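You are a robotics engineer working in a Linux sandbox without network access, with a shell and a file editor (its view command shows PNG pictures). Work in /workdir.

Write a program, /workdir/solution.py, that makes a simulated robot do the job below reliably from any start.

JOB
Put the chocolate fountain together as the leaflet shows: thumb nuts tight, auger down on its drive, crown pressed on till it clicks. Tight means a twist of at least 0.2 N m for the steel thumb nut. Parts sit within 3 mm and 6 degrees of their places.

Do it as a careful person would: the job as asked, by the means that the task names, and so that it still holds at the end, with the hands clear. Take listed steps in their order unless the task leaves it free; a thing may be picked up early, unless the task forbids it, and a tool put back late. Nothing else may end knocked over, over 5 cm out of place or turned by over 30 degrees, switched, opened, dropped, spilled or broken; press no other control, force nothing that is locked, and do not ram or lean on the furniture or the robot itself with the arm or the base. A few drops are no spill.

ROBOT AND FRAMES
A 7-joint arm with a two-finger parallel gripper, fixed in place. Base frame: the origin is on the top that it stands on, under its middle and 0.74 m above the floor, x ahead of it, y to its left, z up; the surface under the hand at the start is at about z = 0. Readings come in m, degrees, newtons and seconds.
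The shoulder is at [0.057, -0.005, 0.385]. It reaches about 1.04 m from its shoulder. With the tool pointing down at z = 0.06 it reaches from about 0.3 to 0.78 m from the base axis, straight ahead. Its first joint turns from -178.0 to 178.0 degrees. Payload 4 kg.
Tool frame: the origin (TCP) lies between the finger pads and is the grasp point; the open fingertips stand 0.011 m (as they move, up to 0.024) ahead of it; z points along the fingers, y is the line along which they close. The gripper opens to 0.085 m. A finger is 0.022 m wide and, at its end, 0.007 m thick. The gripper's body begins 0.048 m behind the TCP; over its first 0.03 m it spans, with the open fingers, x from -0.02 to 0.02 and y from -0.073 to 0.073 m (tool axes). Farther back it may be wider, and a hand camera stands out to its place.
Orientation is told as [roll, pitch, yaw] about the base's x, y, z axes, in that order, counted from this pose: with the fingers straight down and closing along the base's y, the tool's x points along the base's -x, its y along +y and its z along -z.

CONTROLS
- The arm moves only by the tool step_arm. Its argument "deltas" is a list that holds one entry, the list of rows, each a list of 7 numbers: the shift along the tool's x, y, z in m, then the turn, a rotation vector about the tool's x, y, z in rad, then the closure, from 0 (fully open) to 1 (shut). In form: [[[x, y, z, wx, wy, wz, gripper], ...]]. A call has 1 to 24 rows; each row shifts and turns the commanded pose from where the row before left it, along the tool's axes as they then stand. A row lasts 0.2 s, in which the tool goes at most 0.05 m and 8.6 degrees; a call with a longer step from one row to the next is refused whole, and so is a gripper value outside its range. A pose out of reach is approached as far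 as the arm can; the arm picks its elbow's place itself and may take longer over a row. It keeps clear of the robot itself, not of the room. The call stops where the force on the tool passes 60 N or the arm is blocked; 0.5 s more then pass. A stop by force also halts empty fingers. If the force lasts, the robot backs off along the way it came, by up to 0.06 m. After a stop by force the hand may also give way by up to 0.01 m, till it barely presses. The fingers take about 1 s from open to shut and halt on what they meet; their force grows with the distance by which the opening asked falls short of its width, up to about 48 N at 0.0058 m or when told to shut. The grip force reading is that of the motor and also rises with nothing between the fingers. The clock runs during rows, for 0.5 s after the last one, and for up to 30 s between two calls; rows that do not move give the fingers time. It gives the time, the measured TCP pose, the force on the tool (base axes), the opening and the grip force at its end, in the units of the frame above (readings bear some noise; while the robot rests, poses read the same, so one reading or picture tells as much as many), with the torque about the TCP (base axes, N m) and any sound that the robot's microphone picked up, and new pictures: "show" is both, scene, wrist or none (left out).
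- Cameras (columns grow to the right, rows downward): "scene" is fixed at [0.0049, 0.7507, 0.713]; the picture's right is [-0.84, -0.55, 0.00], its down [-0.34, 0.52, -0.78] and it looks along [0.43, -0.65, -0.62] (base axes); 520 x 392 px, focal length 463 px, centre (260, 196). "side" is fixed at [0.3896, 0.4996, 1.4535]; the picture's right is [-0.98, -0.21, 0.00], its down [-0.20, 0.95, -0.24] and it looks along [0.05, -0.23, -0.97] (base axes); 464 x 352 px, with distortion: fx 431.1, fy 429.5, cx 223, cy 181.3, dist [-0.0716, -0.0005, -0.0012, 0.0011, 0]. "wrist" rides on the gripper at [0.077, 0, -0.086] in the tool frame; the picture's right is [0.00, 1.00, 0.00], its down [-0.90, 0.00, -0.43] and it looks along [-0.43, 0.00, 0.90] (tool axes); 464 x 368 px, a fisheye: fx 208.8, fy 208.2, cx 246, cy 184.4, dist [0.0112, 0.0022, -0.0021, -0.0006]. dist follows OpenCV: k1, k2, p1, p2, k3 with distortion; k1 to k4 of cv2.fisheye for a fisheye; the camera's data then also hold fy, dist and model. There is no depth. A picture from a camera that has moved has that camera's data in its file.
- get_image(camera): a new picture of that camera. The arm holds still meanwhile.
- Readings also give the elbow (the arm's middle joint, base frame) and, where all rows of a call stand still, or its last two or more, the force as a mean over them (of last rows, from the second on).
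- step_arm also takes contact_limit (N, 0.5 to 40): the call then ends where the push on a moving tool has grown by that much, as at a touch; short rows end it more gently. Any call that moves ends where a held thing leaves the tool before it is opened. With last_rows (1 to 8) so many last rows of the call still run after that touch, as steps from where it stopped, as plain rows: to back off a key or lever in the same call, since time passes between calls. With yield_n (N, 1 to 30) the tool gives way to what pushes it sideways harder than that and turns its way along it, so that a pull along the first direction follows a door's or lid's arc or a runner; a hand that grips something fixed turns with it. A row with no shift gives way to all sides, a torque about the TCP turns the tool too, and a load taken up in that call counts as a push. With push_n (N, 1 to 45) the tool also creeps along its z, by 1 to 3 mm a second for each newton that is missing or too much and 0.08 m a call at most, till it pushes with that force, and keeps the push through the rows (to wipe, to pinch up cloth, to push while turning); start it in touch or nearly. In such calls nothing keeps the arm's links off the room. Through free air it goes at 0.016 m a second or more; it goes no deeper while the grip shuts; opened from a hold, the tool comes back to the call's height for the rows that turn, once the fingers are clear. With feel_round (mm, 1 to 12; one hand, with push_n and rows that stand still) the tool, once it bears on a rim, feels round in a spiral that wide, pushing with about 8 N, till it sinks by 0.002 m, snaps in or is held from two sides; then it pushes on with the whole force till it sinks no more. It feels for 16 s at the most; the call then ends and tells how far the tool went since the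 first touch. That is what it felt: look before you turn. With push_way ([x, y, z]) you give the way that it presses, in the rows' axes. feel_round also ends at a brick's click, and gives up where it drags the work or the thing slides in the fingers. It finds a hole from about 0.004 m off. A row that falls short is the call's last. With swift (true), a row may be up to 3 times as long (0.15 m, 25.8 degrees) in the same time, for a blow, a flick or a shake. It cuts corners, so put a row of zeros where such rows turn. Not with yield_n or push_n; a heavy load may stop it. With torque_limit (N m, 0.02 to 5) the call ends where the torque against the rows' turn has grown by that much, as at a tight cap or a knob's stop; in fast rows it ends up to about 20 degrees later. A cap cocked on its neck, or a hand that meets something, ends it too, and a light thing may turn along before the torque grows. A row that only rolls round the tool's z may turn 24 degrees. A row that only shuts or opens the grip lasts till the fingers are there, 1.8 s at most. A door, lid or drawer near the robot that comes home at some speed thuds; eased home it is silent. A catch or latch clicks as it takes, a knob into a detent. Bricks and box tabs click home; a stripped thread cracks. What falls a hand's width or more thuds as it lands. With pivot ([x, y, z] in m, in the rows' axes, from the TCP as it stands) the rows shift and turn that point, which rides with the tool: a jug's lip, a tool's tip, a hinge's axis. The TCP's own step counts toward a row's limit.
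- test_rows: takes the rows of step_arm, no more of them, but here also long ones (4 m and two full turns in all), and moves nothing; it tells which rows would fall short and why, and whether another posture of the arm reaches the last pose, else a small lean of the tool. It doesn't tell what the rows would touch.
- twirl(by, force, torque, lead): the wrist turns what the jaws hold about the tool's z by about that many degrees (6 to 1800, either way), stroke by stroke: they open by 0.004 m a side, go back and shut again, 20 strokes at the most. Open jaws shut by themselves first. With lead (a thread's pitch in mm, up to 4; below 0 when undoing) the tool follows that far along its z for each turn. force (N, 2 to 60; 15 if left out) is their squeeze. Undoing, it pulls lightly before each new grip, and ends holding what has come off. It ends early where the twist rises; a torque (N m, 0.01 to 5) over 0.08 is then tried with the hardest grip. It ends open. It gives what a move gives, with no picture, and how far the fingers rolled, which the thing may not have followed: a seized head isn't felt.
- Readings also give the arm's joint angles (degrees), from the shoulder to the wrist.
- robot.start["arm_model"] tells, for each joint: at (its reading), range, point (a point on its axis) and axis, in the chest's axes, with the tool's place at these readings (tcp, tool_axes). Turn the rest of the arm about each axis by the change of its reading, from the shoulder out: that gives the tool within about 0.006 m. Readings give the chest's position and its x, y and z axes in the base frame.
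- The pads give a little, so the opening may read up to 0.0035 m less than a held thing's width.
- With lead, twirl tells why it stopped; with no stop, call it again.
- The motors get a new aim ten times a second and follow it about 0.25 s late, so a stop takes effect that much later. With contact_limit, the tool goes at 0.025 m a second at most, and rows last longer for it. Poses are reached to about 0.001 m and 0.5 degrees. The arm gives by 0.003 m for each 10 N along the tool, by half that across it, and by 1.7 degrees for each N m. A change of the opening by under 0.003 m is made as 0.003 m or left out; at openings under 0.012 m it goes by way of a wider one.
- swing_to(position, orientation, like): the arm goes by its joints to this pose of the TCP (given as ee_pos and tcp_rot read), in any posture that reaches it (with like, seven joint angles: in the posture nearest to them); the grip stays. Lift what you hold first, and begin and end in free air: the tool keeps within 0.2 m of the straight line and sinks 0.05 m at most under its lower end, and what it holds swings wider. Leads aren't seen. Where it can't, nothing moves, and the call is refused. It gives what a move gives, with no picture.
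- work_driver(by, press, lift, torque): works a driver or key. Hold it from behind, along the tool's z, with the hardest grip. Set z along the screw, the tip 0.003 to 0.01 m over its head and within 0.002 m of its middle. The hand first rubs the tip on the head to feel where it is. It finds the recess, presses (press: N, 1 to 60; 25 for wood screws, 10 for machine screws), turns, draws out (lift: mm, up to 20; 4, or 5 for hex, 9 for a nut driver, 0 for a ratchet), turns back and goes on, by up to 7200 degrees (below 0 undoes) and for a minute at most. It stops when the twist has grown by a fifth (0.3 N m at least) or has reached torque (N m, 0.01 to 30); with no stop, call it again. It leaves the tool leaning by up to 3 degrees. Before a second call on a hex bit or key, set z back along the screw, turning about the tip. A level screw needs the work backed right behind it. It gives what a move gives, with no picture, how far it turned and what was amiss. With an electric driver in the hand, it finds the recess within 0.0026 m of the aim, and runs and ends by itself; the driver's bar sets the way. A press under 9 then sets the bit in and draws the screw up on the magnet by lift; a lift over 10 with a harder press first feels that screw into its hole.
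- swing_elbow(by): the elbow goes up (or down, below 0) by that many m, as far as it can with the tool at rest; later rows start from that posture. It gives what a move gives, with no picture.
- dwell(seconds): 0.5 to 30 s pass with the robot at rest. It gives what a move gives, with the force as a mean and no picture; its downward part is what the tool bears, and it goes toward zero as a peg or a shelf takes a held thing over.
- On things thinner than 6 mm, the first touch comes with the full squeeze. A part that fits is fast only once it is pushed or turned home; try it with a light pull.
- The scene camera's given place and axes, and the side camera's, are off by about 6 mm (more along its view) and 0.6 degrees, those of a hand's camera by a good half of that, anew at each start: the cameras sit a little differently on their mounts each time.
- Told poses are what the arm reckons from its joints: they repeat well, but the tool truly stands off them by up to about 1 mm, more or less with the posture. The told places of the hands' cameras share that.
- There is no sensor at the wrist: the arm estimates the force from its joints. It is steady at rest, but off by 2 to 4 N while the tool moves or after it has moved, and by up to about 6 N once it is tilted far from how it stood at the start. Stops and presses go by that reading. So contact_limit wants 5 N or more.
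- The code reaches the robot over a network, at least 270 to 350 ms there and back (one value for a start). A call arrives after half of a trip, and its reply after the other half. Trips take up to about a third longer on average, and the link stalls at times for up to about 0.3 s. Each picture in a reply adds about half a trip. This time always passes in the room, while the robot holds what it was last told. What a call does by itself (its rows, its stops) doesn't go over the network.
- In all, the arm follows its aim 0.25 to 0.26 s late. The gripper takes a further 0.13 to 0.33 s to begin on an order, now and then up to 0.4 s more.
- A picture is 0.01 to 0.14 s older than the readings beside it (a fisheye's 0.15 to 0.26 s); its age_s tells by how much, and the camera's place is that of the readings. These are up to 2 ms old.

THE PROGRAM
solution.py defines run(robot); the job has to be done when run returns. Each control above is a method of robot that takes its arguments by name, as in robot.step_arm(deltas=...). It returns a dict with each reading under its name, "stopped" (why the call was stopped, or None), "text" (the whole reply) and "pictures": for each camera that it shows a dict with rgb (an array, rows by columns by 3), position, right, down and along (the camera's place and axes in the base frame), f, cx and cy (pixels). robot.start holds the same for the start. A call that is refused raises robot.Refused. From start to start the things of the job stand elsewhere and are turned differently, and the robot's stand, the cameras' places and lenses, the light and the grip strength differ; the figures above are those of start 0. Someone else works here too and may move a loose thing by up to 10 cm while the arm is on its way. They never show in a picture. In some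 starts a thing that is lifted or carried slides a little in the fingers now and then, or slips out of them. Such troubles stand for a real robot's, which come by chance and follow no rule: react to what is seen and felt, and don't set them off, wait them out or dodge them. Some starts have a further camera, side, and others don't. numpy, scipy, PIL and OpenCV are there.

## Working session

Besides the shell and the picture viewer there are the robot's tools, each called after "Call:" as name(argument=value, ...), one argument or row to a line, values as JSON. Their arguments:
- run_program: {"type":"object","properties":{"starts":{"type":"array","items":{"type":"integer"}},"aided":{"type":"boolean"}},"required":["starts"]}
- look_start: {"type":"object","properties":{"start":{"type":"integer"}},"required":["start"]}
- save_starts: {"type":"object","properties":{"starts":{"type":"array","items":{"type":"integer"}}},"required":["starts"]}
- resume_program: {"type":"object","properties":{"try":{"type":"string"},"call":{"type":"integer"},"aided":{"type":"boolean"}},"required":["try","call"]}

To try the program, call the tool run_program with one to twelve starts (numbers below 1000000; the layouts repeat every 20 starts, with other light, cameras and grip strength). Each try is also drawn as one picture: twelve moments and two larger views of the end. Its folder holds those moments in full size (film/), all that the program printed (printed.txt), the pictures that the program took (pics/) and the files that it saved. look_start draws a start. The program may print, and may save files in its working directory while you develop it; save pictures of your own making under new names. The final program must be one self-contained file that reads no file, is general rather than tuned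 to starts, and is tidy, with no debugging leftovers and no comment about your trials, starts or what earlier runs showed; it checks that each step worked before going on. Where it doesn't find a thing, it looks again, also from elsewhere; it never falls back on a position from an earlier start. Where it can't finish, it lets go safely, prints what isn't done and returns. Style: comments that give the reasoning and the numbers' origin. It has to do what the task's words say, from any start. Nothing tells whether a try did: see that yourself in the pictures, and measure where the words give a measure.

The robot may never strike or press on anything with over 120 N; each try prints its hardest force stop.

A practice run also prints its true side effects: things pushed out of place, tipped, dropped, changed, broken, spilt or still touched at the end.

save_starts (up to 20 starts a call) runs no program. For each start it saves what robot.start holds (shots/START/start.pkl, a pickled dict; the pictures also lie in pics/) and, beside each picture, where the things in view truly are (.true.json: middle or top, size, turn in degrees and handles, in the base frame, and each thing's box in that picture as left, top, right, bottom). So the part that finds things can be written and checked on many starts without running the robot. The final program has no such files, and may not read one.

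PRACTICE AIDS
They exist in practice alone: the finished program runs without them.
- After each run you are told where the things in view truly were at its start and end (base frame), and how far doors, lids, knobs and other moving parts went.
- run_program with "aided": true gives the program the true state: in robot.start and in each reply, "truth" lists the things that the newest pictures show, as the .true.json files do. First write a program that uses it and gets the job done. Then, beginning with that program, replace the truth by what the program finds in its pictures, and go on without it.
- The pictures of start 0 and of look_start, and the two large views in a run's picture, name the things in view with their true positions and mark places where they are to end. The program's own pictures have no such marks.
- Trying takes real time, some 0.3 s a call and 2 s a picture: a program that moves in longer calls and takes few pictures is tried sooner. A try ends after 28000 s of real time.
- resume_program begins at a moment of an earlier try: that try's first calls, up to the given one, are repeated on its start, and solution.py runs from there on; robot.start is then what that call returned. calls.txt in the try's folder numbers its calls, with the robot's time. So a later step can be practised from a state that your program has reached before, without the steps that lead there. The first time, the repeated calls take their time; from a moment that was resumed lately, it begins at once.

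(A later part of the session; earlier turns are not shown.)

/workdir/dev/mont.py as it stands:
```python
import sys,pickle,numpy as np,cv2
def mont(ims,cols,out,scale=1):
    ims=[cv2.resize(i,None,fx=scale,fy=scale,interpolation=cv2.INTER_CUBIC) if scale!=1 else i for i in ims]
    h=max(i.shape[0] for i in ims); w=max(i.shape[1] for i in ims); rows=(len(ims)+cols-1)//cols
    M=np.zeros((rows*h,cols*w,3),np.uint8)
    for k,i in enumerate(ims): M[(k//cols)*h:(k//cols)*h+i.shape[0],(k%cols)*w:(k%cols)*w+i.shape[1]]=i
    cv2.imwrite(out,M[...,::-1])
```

View /workdir/runs/042_start243/film.png

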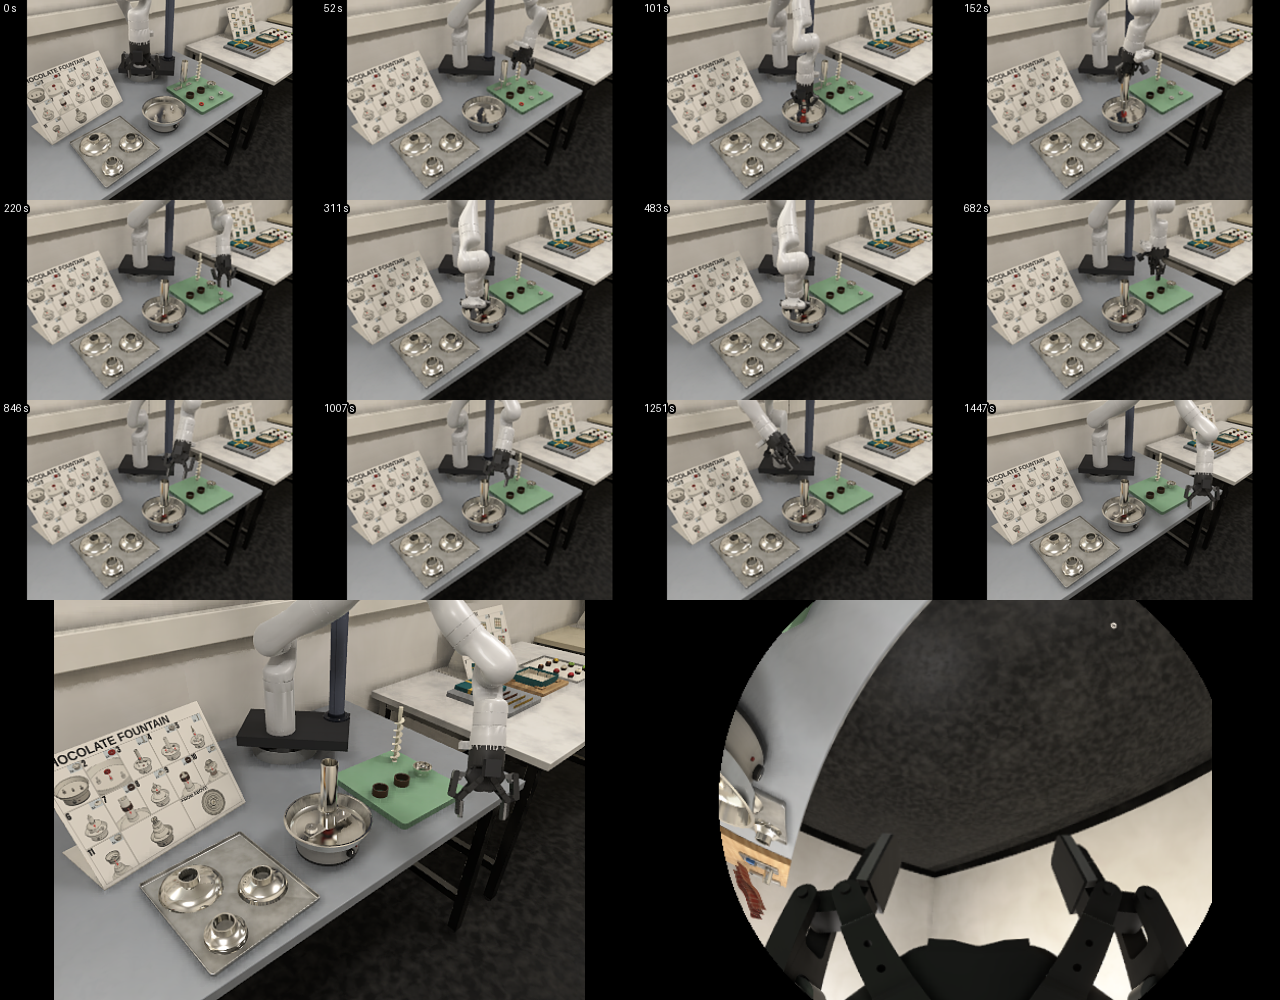

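```bash
cd /workdir && md5sum solution.py final_c.py && wc -l solution.py && cat runs/042_start243/printed.txt | tail -20 && sed -n 210,245p runs/042_start243/calls.txt | cut -c1-220 && cat dev/m4.py
```

```text
e8d7b2a310e654c056bff1dfa55218ef  solution.py
e8d7b2a310e654c056bff1dfa55218ef  final_c.py
1963 solution.py
nut 1: the part slipped out of the fingers
nut 2: the part slipped out of the fingers
nut 2: the nut is not to be found
nut 2: the nut is not to be found
nut 2: the nut is not to be found
nut 2: the arm finds no way there
nut 2: the nut is not to be found
nut 2: the nut is not to be found
Stopped: the nut is not to be found.  Not fitted: nut 2, auger, large, sleeve 1, middle, sleeve 2, small, crown
210 521.0 s step_arm
211 522.7 s step_arm
212 524.7 s step_arm
213 528.1 s swing_to
214 529.3 s step_arm
215 529.6 s get_image
216 531.0 s step_arm
217 533.6 s step_arm
218 534.0 s get_image
219 536.2 s step_arm
220 536.5 s get_image
221 540.1 s step_arm
222 542.9 s swing_to
223 544.5 s step_arm
224 546.3 s step_arm
225 550.3 s swing_to
226 554.2 s swing_to
227 554.5 s get_image
228 559.4 s swing_to
229 559.7 s get_image
230 566.8 s swing_to
231 572.1 s swing_to
232 572.5 s get_image
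233 587.3 s swing_to
234 587.6 s get_image
235 593.9 s swing_to
236 594.2 s get_image
237 598.0 s swing_to
238 601.7 s swing_to
239 602.0 s get_image
240 620.6 s swing_to
241 624.5 s swing_to
242 624.9 s get_image
243 629.0 s swing_to
244 629.4 s get_image
245 645.0 s step_arm
import sys,glob,cv2,json,numpy as np; sys.path.insert(0,'/workdir/dev')
from mont import mont
# m4.py dir a b [cols] [crop] [scale]: wrist pictures of a run without log, by call number
d=sys.argv[1]; calls=[int(l.split()[0]) for l in open(d+'/calls.txt') if 'get_image' in l]
P=sorted(glob.glob(d+'/pics/*_wrist.png'),key=lambda f:int(f.split('/')[-1].split('_')[0]))[1:]
print(len(calls),len(P))
c=[int(v) for v in sys.argv[5].split(',')] if len(sys.argv)>5 else [126,90,366,310]; sc=float(sys.argv[6]) if len(sys.argv)>6 else 1.6; ims=[]
for n,f in zip(calls,P):
    if int(sys.argv[2])<=n<=int(sys.argv[3]):
        im=cv2.resize(cv2.imread(f)[c[1]:c[3],c[0]:c[2],::-1],None,fx=sc,fy=sc,interpolation=cv2.INTER_CUBIC).copy()
        cv2.putText(im,str(n),(4,16),0,0.6,(255,255,0),2); ims.append(im); print(n,f,json.load(open(f[:-3]+'json'))['position'])
mont(ims,int(sys.argv[4]) if len(sys.argv)>4 else 4,'/workdir/v/a.png')
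```

```bash
cd /workdir; ls runs/042_start243 runs/042_start243/pics | head -80
```

```text
runs/042_start243:
calls.txt
film
film.png
pics
printed.txt
solution.py

runs/042_start243/pics:
000_scene.json
000_scene.png
000_side.json
000_side.png
000_wrist.json
000_wrist.png
003_wrist.json
003_wrist.png
006_wrist.json
006_wrist.png
008_wrist.json
008_wrist.png
011_wrist.json
011_wrist.png
014_wrist.json
014_wrist.png
016_wrist.json
016_wrist.png
018_wrist.json
018_wrist.png
021_wrist.json
021_wrist.png
023_wrist.json
023_wrist.png
028_wrist.json
028_wrist.png
030_wrist.json
030_wrist.png
033_wrist.json
033_wrist.png
037_wrist.json
037_wrist.png
042_wrist.json
042_wrist.png
046_wrist.json
046_wrist.png
049_wrist.json
049_wrist.png
055_wrist.json
055_wrist.png
058_wrist.json
058_wrist.png
076_wrist.json
076_wrist.png
078_wrist.json
078_wrist.png
082_wrist.json
082_wrist.png
085_wrist.json
085_wrist.png
087_wrist.json
087_wrist.png
093_wrist.json
093_wrist.png
096_wrist.json
096_wrist.png
103_wrist.json
103_wrist.png
105_wrist.json
105_wrist.png
109_wrist.json
109_wrist.png
112_wrist.json
112_wrist.png
114_wrist.json
114_wrist.png
122_wrist.json
122_wrist.png
126_wrist.json
126_wrist.png
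128_wrist.json
```

```bash
cd /workdir && python3 dev/m4.py runs/042_start243 214 245 4 0,0,464,368 0.95
```

```text
119 119
215 runs/042_start243/pics/258_wrist.png [0.3204, 0.4369, 0.163]
218 runs/042_start243/pics/261_wrist.png [0.3206, 0.4375, 0.1029]
220 runs/042_start243/pics/263_wrist.png [0.3207, 0.4376, 0.1032]
227 runs/042_start243/pics/272_wrist.png [0.2208, 0.4536, 0.3037]
229 runs/042_start243/pics/274_wrist.png [0.2914, 0.515, 0.3181]
232 runs/042_start243/pics/278_wrist.png [0.2059, 0.5493, 0.4668]
234 runs/042_start243/pics/280_wrist.png [0.2686, 0.4849, 0.4663]
236 runs/042_start243/pics/282_wrist.png [0.501, 0.4244, 0.1467]
239 runs/042_start243/pics/286_wrist.png [0.3973, 0.5643, 0.1422]
242 runs/042_start243/pics/289_wrist.png [0.0773, 0.5822, 0.1195]
244 runs/042_start243/pics/291_wrist.png [-0.005, 0.5473, 0.1192]
```

View /workdir/v/a.png

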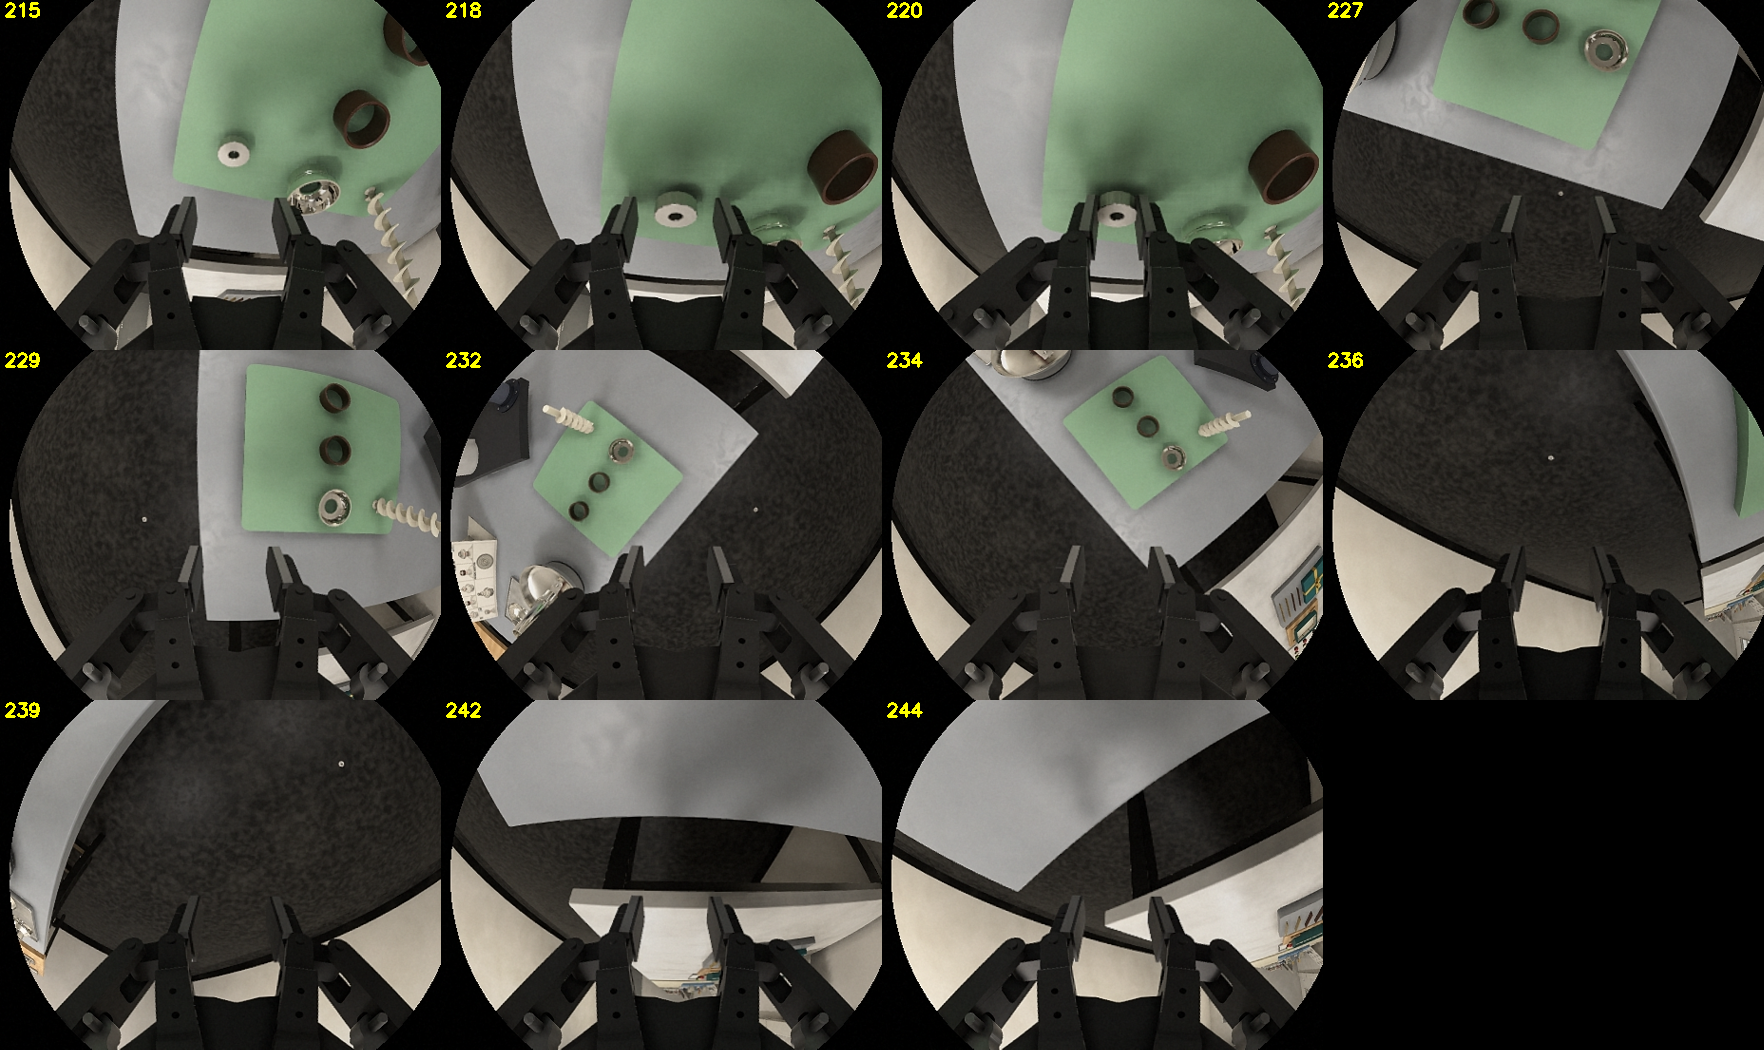

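```bash
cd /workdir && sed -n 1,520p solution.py
```

```text
"""Put the chocolate fountain together in the leaflet's order.

Seal on the drive, column on the studs, two thumb nuts, auger, large tier, sleeve, middle
tier, sleeve, small tier, crown.  Every part is found with the hand camera just before it is
gripped and measured again in the hand beside its place.  Lengths are in m, angles in degrees.
"""
import itertools
from collections import namedtuple
from contextlib import suppress
from functools import cached_property, lru_cache

import cv2
import numpy as np
from scipy.ndimage import maximum_filter
from scipy.optimize import least_squares
from scipy.spatial.transform import Rotation

UP = np.array([0.0, 0.0, 1.0])
UPRIGHT = np.eye(3)
BOARD_TOP, TRAY_TOP, BOWL_FLOOR = 0.02, 0.004, 0.06     # above the table
TALLEST = 0.27      # the leaflet, and the finished fountain


class Trouble(Exception):
    """A step did not work; it may be tried again."""


class Lost(Trouble):
    """The part has left the fingers."""


class OutOfReach(Trouble):
    """The arm has stopped short of a pose."""


# ---------------------------------------------------------------------------- geometry

def rot_z(deg):
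    c, s = np.cos(np.radians(deg)), np.sin(np.radians(deg))
    return np.array([[c, -s, 0], [s, c, 0], [0, 0, 1]])


def rot_y(deg):
    c, s = np.cos(np.radians(deg)), np.sin(np.radians(deg))
    return np.array([[c, 0, s], [0, 1, 0], [-s, 0, c]])


def rot_of(vector):
    return Rotation.from_rotvec(vector).as_matrix()


def turn_of(matrix):
    return Rotation.from_matrix(matrix).as_rotvec()


def heading(deg):
    return rot_z(deg)[:, 0]


def bearing(v):
    return float(np.degrees(np.arctan2(v[1], v[0])))


def wrap(deg, period=360):
    return (deg + period / 2) % period - period / 2


def at(p, z):
    return np.array([p[0], p[1], z])


def apart(a, b):
    """Level distance of two points."""
    return float(np.hypot(a[0] - b[0], a[1] - b[1]))


FINGERS_DOWN = np.diag([-1.0, 1.0, -1.0])


def hand_axes(side, lean):
    """Tool axes with the camera on the bearing `side` and the jaws closing level.

    lean > 0 tips the hand toward the camera's side, lean < 0 brings the camera on top.
    """
    return rot_z(side + 180) @ FINGERS_DOWN @ rot_y(-lean)


# ---------------------------------------------------------------------------- the arm's shape

# Shoulder, link lengths and the links' side offsets: arm_model with all joints turned to zero.
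SHOULDER = np.array([0.06, 0.0, 0.3848])
UPPER_ARM, FOREARM, WRIST_TO_TCP = 0.4208, 0.3143, 0.3095
JOINT_LOW = np.array([-175, -126, -175, 2, -175, -117, -175])
JOINT_HIGH = np.array([175, 126, 175, 145, 175, 117, 175])
HALF_TURN = np.diag([-1.0, -1.0, 1.0])
CAMERA_IN_HAND = np.array([0.077, 0.0, -0.086])
WIDEST = 0.085


def forward(q):
    """TCP, tool axes, elbow and wrist at the joint angles q."""
    upper = rot_z(q[0]) @ rot_y(q[1])
    rolled = upper @ rot_z(-q[2])
    elbow = SHOULDER + upper @ [0, -0.0118, UPPER_ARM] + rolled @ [0, 0.0128, 0]
    fore = rolled @ rot_y(q[3])
    wrist = elbow + FOREARM * fore[:, 2]
    axes = fore @ rot_z(-q[4]) @ rot_y(q[5]) @ rot_z(-q[6]) @ HALF_TURN
    return wrist + WRIST_TO_TCP * axes[:, 2], axes, elbow, wrist


def arm_error(q, offsets):
    """What the joints' offsets do to the hand: true point = shift + turn @ told point."""
    (told, told_axes), (true, true_axes) = forward(q)[:2], forward(q + offsets)[:2]
    turn = true_axes @ told_axes.T
    return true - turn @ told, turn


def inverse(p, axes, swivel, flip):
    """Joint angles for a pose (side offsets neglected), or None if it is out of reach.

    swivel turns the elbow away from its highest place; flip (+-1) is the wrist bend's sign.
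    """
    reach = p - WRIST_TO_TCP * axes[:, 2] - SHOULDER
    d = np.linalg.norm(reach)
    bend = (d * d - UPPER_ARM ** 2 - FOREARM ** 2) / (2 * UPPER_ARM * FOREARM)
    if abs(bend) >= 1:
        return None
    u = reach / d
    top = (UP - u * u[2]) / np.hypot(u[0], u[1])
    across = np.array([u[1], -u[0], 0]) / np.hypot(u[0], u[1])
    out = top * np.cos(np.radians(swivel)) + across * np.sin(np.radians(swivel))
    along = (d * d + UPPER_ARM ** 2 - FOREARM ** 2) / (2 * d)
    elbow = along * u + np.sqrt(UPPER_ARM ** 2 - along ** 2) * out
    sign = 1 if elbow[:2] @ reach[:2] > 0 else -1
    q1, q2 = bearing(sign * elbow), sign * np.degrees(np.arccos(elbow[2] / UPPER_ARM))
    upper = rot_z(q1) @ rot_y(q2)
    q3, q4 = -bearing(upper.T @ (reach - elbow)), np.degrees(np.arccos(bend))
    m = (upper @ rot_z(-q3) @ rot_y(q4)).T @ axes @ HALF_TURN
    q6 = flip * np.degrees(np.arccos(np.clip(m[2, 2], -1, 1)))
    return np.array([q1, q2, q3, q4, -bearing(flip * m[:, 2]), q6,
                     -bearing([-flip * m[2, 0], flip * m[2, 1]])])


def follow(q, p, axes):
    """The joint angles next to q that reach a nearby pose, as the arm's own rows find them."""
    q = np.array(q, float)
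    for _ in range(40):
        p0, axes0 = forward(q)[:2]
        error = np.r_[p - p0, 0.3 * turn_of(axes @ axes0.T)]
        size = np.linalg.norm(error)
        if size < 3e-4:
            return q
        columns = []
        for step in np.eye(7) * 0.01:
            p1, axes1 = forward(q + step)[:2]
            m = axes1 @ axes0.T
            columns.append(np.r_[p1 - p0, 0.3 * m[2, 1], 0.3 * m[0, 2], 0.3 * m[1, 0]] / 0.01)
        jac = np.array(columns).T
        change = jac.T @ np.linalg.solve(jac @ jac.T + 1e-8 * np.eye(6),
                                         error * min(1, 0.03 / size))
        q = np.clip(q + change, JOINT_LOW + 1, JOINT_HIGH - 1)
    return None


def joint_margin(q):
    """Degrees to the nearest joint stop; the elbow, which needs fewer, counts thrice."""
    room = np.minimum(q - JOINT_LOW, JOINT_HIGH - q)
    room[3] = min(3 * (JOINT_HIGH[3] - q[3]), q[3] - 10)
    return room.min()


def fingertip(opening):
    """How far the tips stand ahead of the TCP: 0.011 open, 0.024 shut, on a 0.057 link."""
    return 0.024 - 0.0573 + np.sqrt(0.0573 ** 2 - (opening / 2 - 0.006) ** 2)


def beads(a, b, radius):
    """Balls (x, y, z, radius) that fill the rod from a to b."""
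    count = int(np.linalg.norm(np.subtract(b, a)) / max(radius, 0.006)) + 2
    return np.c_[np.linspace(a, b, count), np.full(count, radius)]


@lru_cache
def hand_balls(opening):
    """The gripper as balls in the tool frame, after its outline in the scene camera."""
    h, t = opening / 2, fingertip(opening)
    rods = []
    for sx, sy in itertools.product((-1, 1), repeat=2):
        for x, (y0, z0), (y1, z1), radius in (
                (0.008, (h + 0.003, t - 0.003), (h + 0.003, t - 0.035), 0.003),   # pad
                (0.004, (h + 0.008, t - 0.012), (h + 0.008, t - 0.040), 0.004),   # its back
                (0.008, (h + 0.007, t - 0.044), (h + 0.027, t - 0.050), 0.006),   # knuckle
                (0.007, (h + 0.027, t - 0.050), (0.064, -0.080), 0.007),          # outer link
                (0.014, (h + 0.007, t - 0.050), (0.013, -0.080), 0.006),          # inner link
                (0.011, (0.0, -0.054), (0.015, -0.054), 0.006),                   # palm
                (0.011, (0.015, -0.054), (0.038, -0.088), 0.006)):
            rods.append(beads((sx * x, sy * y0, z0), (sx * x, sy * y1, z1), radius))
    for y in (-0.014, 0, 0.014):                                  # the box opposite the camera
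        rods.append(beads((-0.054, y, -0.090), (-0.054, y, -0.122), 0.004))
        rods.append(beads((-0.054, y, -0.090), (-0.036, y, -0.090), 0.004))
    rods.append([[*(0.028 * heading(a) - 0.114 * UP), 0.01] for a in range(0, 360, 30)])
    rods.append(beads((0, 0, -0.135), (0, 0, -0.21), 0.040))      # body
    rods.append(beads((0, 0, -0.24), (0, 0, -0.31), 0.050))       # wrist
    rods.append(beads((0.04, 0, -0.128), (0.07, 0, -0.11), 0.008))
    rods.append([[0.084, 0, -0.103, 0.021]])                      # hand camera
    rods.append(beads((0.064, -0.03, -0.16), (0.064, 0.03, -0.16), 0.022))
    return np.vstack(rods)


def placed(balls, p, axes):
    return np.c_[p + balls[:, :3] @ axes.T, balls[:, 3]]


def raised(pose, by):
    return pose[0] + by * UP, pose[1]


def ways_up(q, pose):
    """The joint angles at heights straight above a pose, as far up as the arm can follow."""
    found = {}
    for height in (0, 0.03, 0.06, 0.1, 0.15, 0.21, 0.28):
        q = follow(q, *raised(pose, height))
        if q is None:
            break
        found[height] = q
    return found


def link_balls(q):
    _, _, elbow, wrist = forward(q)
    return np.vstack([beads((SHOULDER + elbow) / 2, elbow, 0.055), beads(elbow, wrist, 0.05)])


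def block(middle, axes, half, top):
    """An upright block on a rectangle as its faces: rows (outward normal, offset)."""
    return np.array([[*(s * axes[:, i]), s * axes[:, i] @ middle + half[i]]
                     for i in (0, 1) for s in (1, -1)] + [[*UP, top]])


def outside(faces, balls):
    """How far balls stay outside a block."""
    return ((balls[:, :3] @ faces[:, :3].T - faces[:, 3]).max(axis=1) - balls[:, 3]).min()


# The plate that carries the arm.  It is only 0.033 thick, so low things may reach under it.
PLATE = block(np.array([0.016, 0.043, 0]), UPRIGHT, (0.105, 0.173), 0.102)


class Room:
    """What the arm must keep clear of: the table, blocks and upright rings."""

    def __init__(self):
        # A ring is (x, y, inner radius, outer radius, bottom, top).  On the plate stand a pole
        # and the arm's own foot.  Both count about twice as thick as they are, since the robot
        # leaves the way that it was told in order to keep that far from them.
        self.rings = {'robot': [(-0.06, 0.17, 0, 0.068, 0, 2.0), (0.06, 0, 0, 0.1, 0, 0.4)]}
        self.blocks = {'plate': PLATE, 'table': np.array([[*UP, 0]])}

    def clearance(self, balls, skip=()):
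        p, radius = balls[:, :3], balls[:, 3]
        rings = np.array([r for name, own in self.rings.items() if name not in skip for r in own])
        rho = np.hypot(p[:, :1] - rings[:, 0], p[:, 1:2] - rings[:, 1])
        level = np.maximum(np.maximum(rings[:, 2] - rho, rho - rings[:, 3]), 0)
        upright = np.maximum(np.maximum(rings[:, 4] - p[:, 2:], p[:, 2:] - rings[:, 5]), 0)
        gaps = [outside(faces, balls) for name, faces in self.blocks.items() if name not in skip]
        return min(gaps + [(np.hypot(level, upright).min(axis=1) - radius).min()])

    def postures(self, poses):
        """(cost, joint angles per pose) for every posture that follows the poses freely."""
        found = []
        for swivel, flip in itertools.product((0, 15, -15, 30, -30), (1, -1)):
            qs = [inverse(p, axes, swivel, flip) for p, axes in poses]
            if any(q is None for q in qs):
                break
            margin = min(joint_margin(q) for q in qs)
            jump = max([np.abs(a - b).max() for a, b in zip(qs, qs[1:])], default=0)
            if margin < 7 or jump > 75:
                continue
            if min(self.clearance(link_balls(q)) for q in (qs[0], qs[-1])) < 0.03:
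                continue
            # A nearly straight wrist makes small turns of the tool into large ones of joints.
            straight = max(0, 20 - min(abs(q[5]) for q in qs))
            found.append((0.6 * abs(swivel) + 2 * max(0, 30 - margin) + 3 * straight, qs))
        return found


# ---------------------------------------------------------------------------- moving

# Limits in N for a light touch and for a long slide: the force reading is off by 2 to 4 N while
# the arm moves, and by up to 6 N over a long way.
TOUCH, SLIDE = 7, 12

Way = namedtuple('Way', 'cost q poses extra')


def travel_cost(q_from, q_to):
    change = np.abs(q_to - q_from)
    return 0.3 * change.max() + 0.08 * change.sum()


class Arm:
    """The robot's controls, with the commanded pose kept track of."""

    def __init__(self, robot, room):
        self.robot, self.room = robot, room
        self.snapped = False        # whether a snap has been heard
        self.offsets = np.zeros(7)  # of the joints' true angles from their readings
        self.read(robot.start)
        self.aim = (self.p, self.axes)
        self.opening = WIDEST       # as asked of the jaws
        self.load = None            # balls of the held part, in the tool frame

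    def read(self, reply):
        self.reply = reply
        self.q = np.array(reply['joint angles'])
        shift, turn = arm_error(self.q, self.offsets)
        told = Rotation.from_euler('xyz', reply['tcp_rot'], degrees=True).as_matrix()
        self.p, self.axes = shift + turn @ reply['ee_pos'], turn @ told @ FINGERS_DOWN
        self.gap = reply['finger_gap']
        self.force, self.torque = np.array(reply['ft_force']), np.array(reply['ft_torque'])
        self.snapped |= 'heard: snap' in reply['text']
        return reply['stopped']

    def set_offsets(self, offsets):
        self.offsets = offsets
        self.read(self.reply)
        self.aim = (self.p, self.axes)

    def judge(self, stopped, expected=False):
        """Turn a stop that was not asked for into an exception."""
        if stopped and 'left the tool' in stopped:
            raise Lost('the part slipped out of the fingers')
        if stopped and not expected:
            raise Trouble(stopped)

    def rows(self, poses, step, turn):
        """Rows through the poses, and the aim after each row.

        The robot takes rows to four decimals, so each row makes up for the rounding before it.
        A pose may carry a new opening as its third entry.
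        """
        p, axes = self.aim
        rows, aims = [], []
        for goal, goal_axes, *opening in poses:
            self.opening = opening[0] if opening else self.opening
            closure = round(float(np.clip(1 - self.opening / WIDEST, 0, 1)), 4)
            p0, axes0, spin = p, axes, turn_of(axes.T @ goal_axes)
            count = int(max(np.linalg.norm(goal - p) / step,
                            np.degrees(np.linalg.norm(spin)) / turn)) + 1
            for share in np.arange(1, count + 1) / count:
                shift = np.round(axes.T @ (p0 + share * (goal - p0) - p), 4)
                twist = np.round(turn_of(axes.T @ axes0 @ rot_of(share * spin)), 4)
                if opening and np.abs(shift).max() <= 1e-4 and np.abs(twist).max() <= 2e-4:
                    shift, twist = np.zeros(3), np.zeros(3)     # a still row waits for the jaws
                p, axes = p + axes @ shift, axes @ rot_of(twist)
                rows.append([*map(float, shift), *map(float, twist), closure])
                aims.append((p, axes))
        return rows, aims

    def move(self, *poses, step=0.035, turn=8.4, **options):
        """Go through the poses in straight lines; true if a limit that was asked for ended it."""
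        rows, aims = self.rows(poses, step, turn)
        for first in range(0, len(rows), 24):
            start = self.aim[0]
            stopped = self.read(self.robot.step_arm(deltas=[rows[first:first + 24]], **options))
            self.aim = aims[first:first + 24][-1]
            if stopped and "row's line" in stopped and 'contact_limit' in options:
                way = (self.aim[0] - start) / np.linalg.norm(self.aim[0] - start)
                self.aim = (start + way * (way @ (self.p - start)), self.aim[1])
            elif stopped or 'push_n' in options:
                self.aim = (self.p, self.axes)
            if stopped and 'left the tool' in stopped and self.load is None:
                # Nothing was carried: the fingers have only come off something.
                return self.move(poses[-1], step=step, turn=turn, **options)
            if stopped:
                self.judge(stopped, expected='asked' in stopped or 'push_n' in options)
                return True
            if 'out of reach' in self.reply['text'] and np.abs(self.p - self.aim[0]).max() > 0.003:
                self.aim = (self.p, self.axes)
                raise OutOfReach('the arm does not reach that far')
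        return False

    def press(self, force):
        """Push straight down with a force for a second and a half."""
        self.move(*[(*self.aim, self.opening)] * 8, push_n=force,
                  push_way=(-UP @ self.aim[1]).tolist())

    def touch_down(self, pose):
        """Sink till something is met, which should be at about this pose."""
        self.move(raised(pose, 0.022), step=0.005, contact_limit=SLIDE)
        self.move(raised(pose, -0.012), step=0.002, contact_limit=TOUCH)

    def shift(self, by, **options):
        return self.move((self.aim[0] + by, self.aim[1]), **options)

    def jaws(self, opening):
        self.move((*self.aim, opening))

    def rest(self, seconds=0.5):
        self.judge(self.read(self.robot.dwell(seconds=seconds)))

    def balls(self):
        hand = hand_balls(min(self.gap, WIDEST))
        return hand if self.load is None else np.vstack([hand, self.load])

    def swing(self, q, pose=None):
        """Go by the joints to q, halving the way where swing_to finds it too crooked."""
        p, axes = pose or forward(q)[:2]
        shift, turn = arm_error(q, self.offsets)
        told = Rotation.from_matrix(turn.T @ axes @ FINGERS_DOWN).as_euler('xyz', degrees=True)
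        way = np.array([forward(s)[0] for s in np.linspace(self.q, q, 9)])
        crooked = (np.linalg.norm(way - np.linspace(way[0], way[-1], 9), axis=1).max() > 0.14
                   or way[:, 2].min() < min(way[0, 2], way[-1, 2]) - 0.035)
        if not crooked:
            try:
                stopped = self.read(self.robot.swing_to(
                    position=((p - shift) @ turn).tolist(), orientation=told.tolist(),
                    like=q.tolist()))
            except self.robot.Refused:
                if np.abs(q - self.q).max() < 20:   # plain rows pick the elbow's place freely
                    self.move((p, axes))
                    return
            else:
                self.aim = (self.p, self.axes) if stopped else (p, axes)
                self.judge(stopped)
                return
        self.swing((self.q + q) / 2)
        self.swing(q, pose)

    def way_is_free(self, q_from, q_to, margin):
        balls = self.balls()
        # Links that are near the pole already may stay as near.
        own = min(margin, self.room.clearance(link_balls(q_from)) - 0.003)
        return all(self.room.clearance(placed(balls, *forward(q)[:2])) > margin
                   and self.room.clearance(link_balls(q)) > own
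                   for q in np.linspace(q_from, q_to, int(np.abs(q_to - q_from).sum() / 8) + 3))

    def travel(self, pose, q):
        """Go to a pose in the posture q: up as far as the way needs, across, and down.

        Returns false, and stays, if there is no free way.
        """
        starts, ends = ways_up(self.q, self.aim), ways_up(q, pose)
        # The margin covers what is not known exactly: places of things, and the swing's path.
        for margin in (0.025, 0.012):
            for a, b in sorted(itertools.product(starts, ends), key=lambda h: max(h) + sum(h)):
                if self.way_is_free(starts[a], ends[b], margin):
                    if a:
                        self.shift(a * UP)
                    self.swing(ends[b], raised(pose, b))
                    if b:
                        self.move(pose)
                    return True
        return False

    def ranked(self, options, q_from):
        """Options (cost, poses, anything) in each posture that follows them, the cheapest first."""
        waiting = []
        for own, poses, extra in sorted(options, key=lambda option: option[0]):
            while waiting and waiting[0].cost <= own:
                yield waiting.pop(0)
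            if np.isfinite(own):
                waiting += [Way(own + cost + travel_cost(q_from, qs[0]), qs[0], poses, extra)
                            for cost, qs in self.room.postures(poses)]
                waiting.sort(key=lambda way: way.cost)
        yield from waiting

    def go_to_best(self, options):
        """Travel to the first pose of the cheapest option that there is a free way to."""
        for way in itertools.islice(self.ranked(options, self.q), 40):
            if self.travel(way.poses[0], way.q):
                return way
        raise Trouble('the arm finds no way there')


# ---------------------------------------------------------------------------- pictures

def blurred(image, sigma):
    return cv2.GaussianBlur(image, (0, 0), sigma)


def sample(image, uv):
    """The image's values at a two-dimensional array of pixel places."""
    return cv2.remap(image, uv.astype(np.float32), None, cv2.INTER_LINEAR)


def edge_tensor(image, sigma, reach, floor):
    """Per pixel the products of the slopes (xx, xy, yy), summed over the colours.

    They are scaled by the strongest edge within `reach` pixels, so that a faint edge on dull
    steel counts nearly as much as a glint.  `floor` is the slope of the picture's grain.
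    """
    smooth = blurred(image, sigma)
    gx, gy = (cv2.Sobel(smooth, cv2.CV_32F, *order, scale=1 / 8) for order in ((1, 0), (0, 1)))
    tensor = np.dstack([(a * b).mean(axis=2) for a, b in ((gx, gx), (gx, gy), (gy, gy))])
    strongest = cv2.dilate(tensor[..., 0] + tensor[..., 2], np.ones((2 * reach + 1,) * 2))
    return tensor / (blurred(strongest, reach / 2) + floor ** 2)[..., None]


class View:
    """A picture of the hand camera, and where it was taken from."""

    def __init__(self, picture, arm, mount):
        self.rgb = picture['rgb'].astype(np.float32)
        self.told = (np.array(picture['position']),
                     np.array([picture[name] for name in ('right', 'down', 'along')]))
        self.focal = np.array([picture['f'], picture['fy']])
        self.centre = np.array([picture['cx'], picture['cy']])
        self.lens = [*picture['dist'][::-1], 1]
        hand = hand_balls(min(arm.gap, WIDEST))
        self.hand = placed(hand[hand[:, 2] > -0.085], arm.p, arm.axes)
        self.q, self.tensors = arm.q, {}
        self.correct(mount, arm.offsets)

    def correct(self, mount, offsets):
        """mount: how the camera's true place and turn differ from the told ones, in its axes."""
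        (position, basis), (shift, turn) = self.told, arm_error(self.q, offsets)
        self.origin = shift + turn @ (position + mount[:3] @ basis)
        self.basis = rot_of(mount[3:]).T @ basis @ turn.T
```

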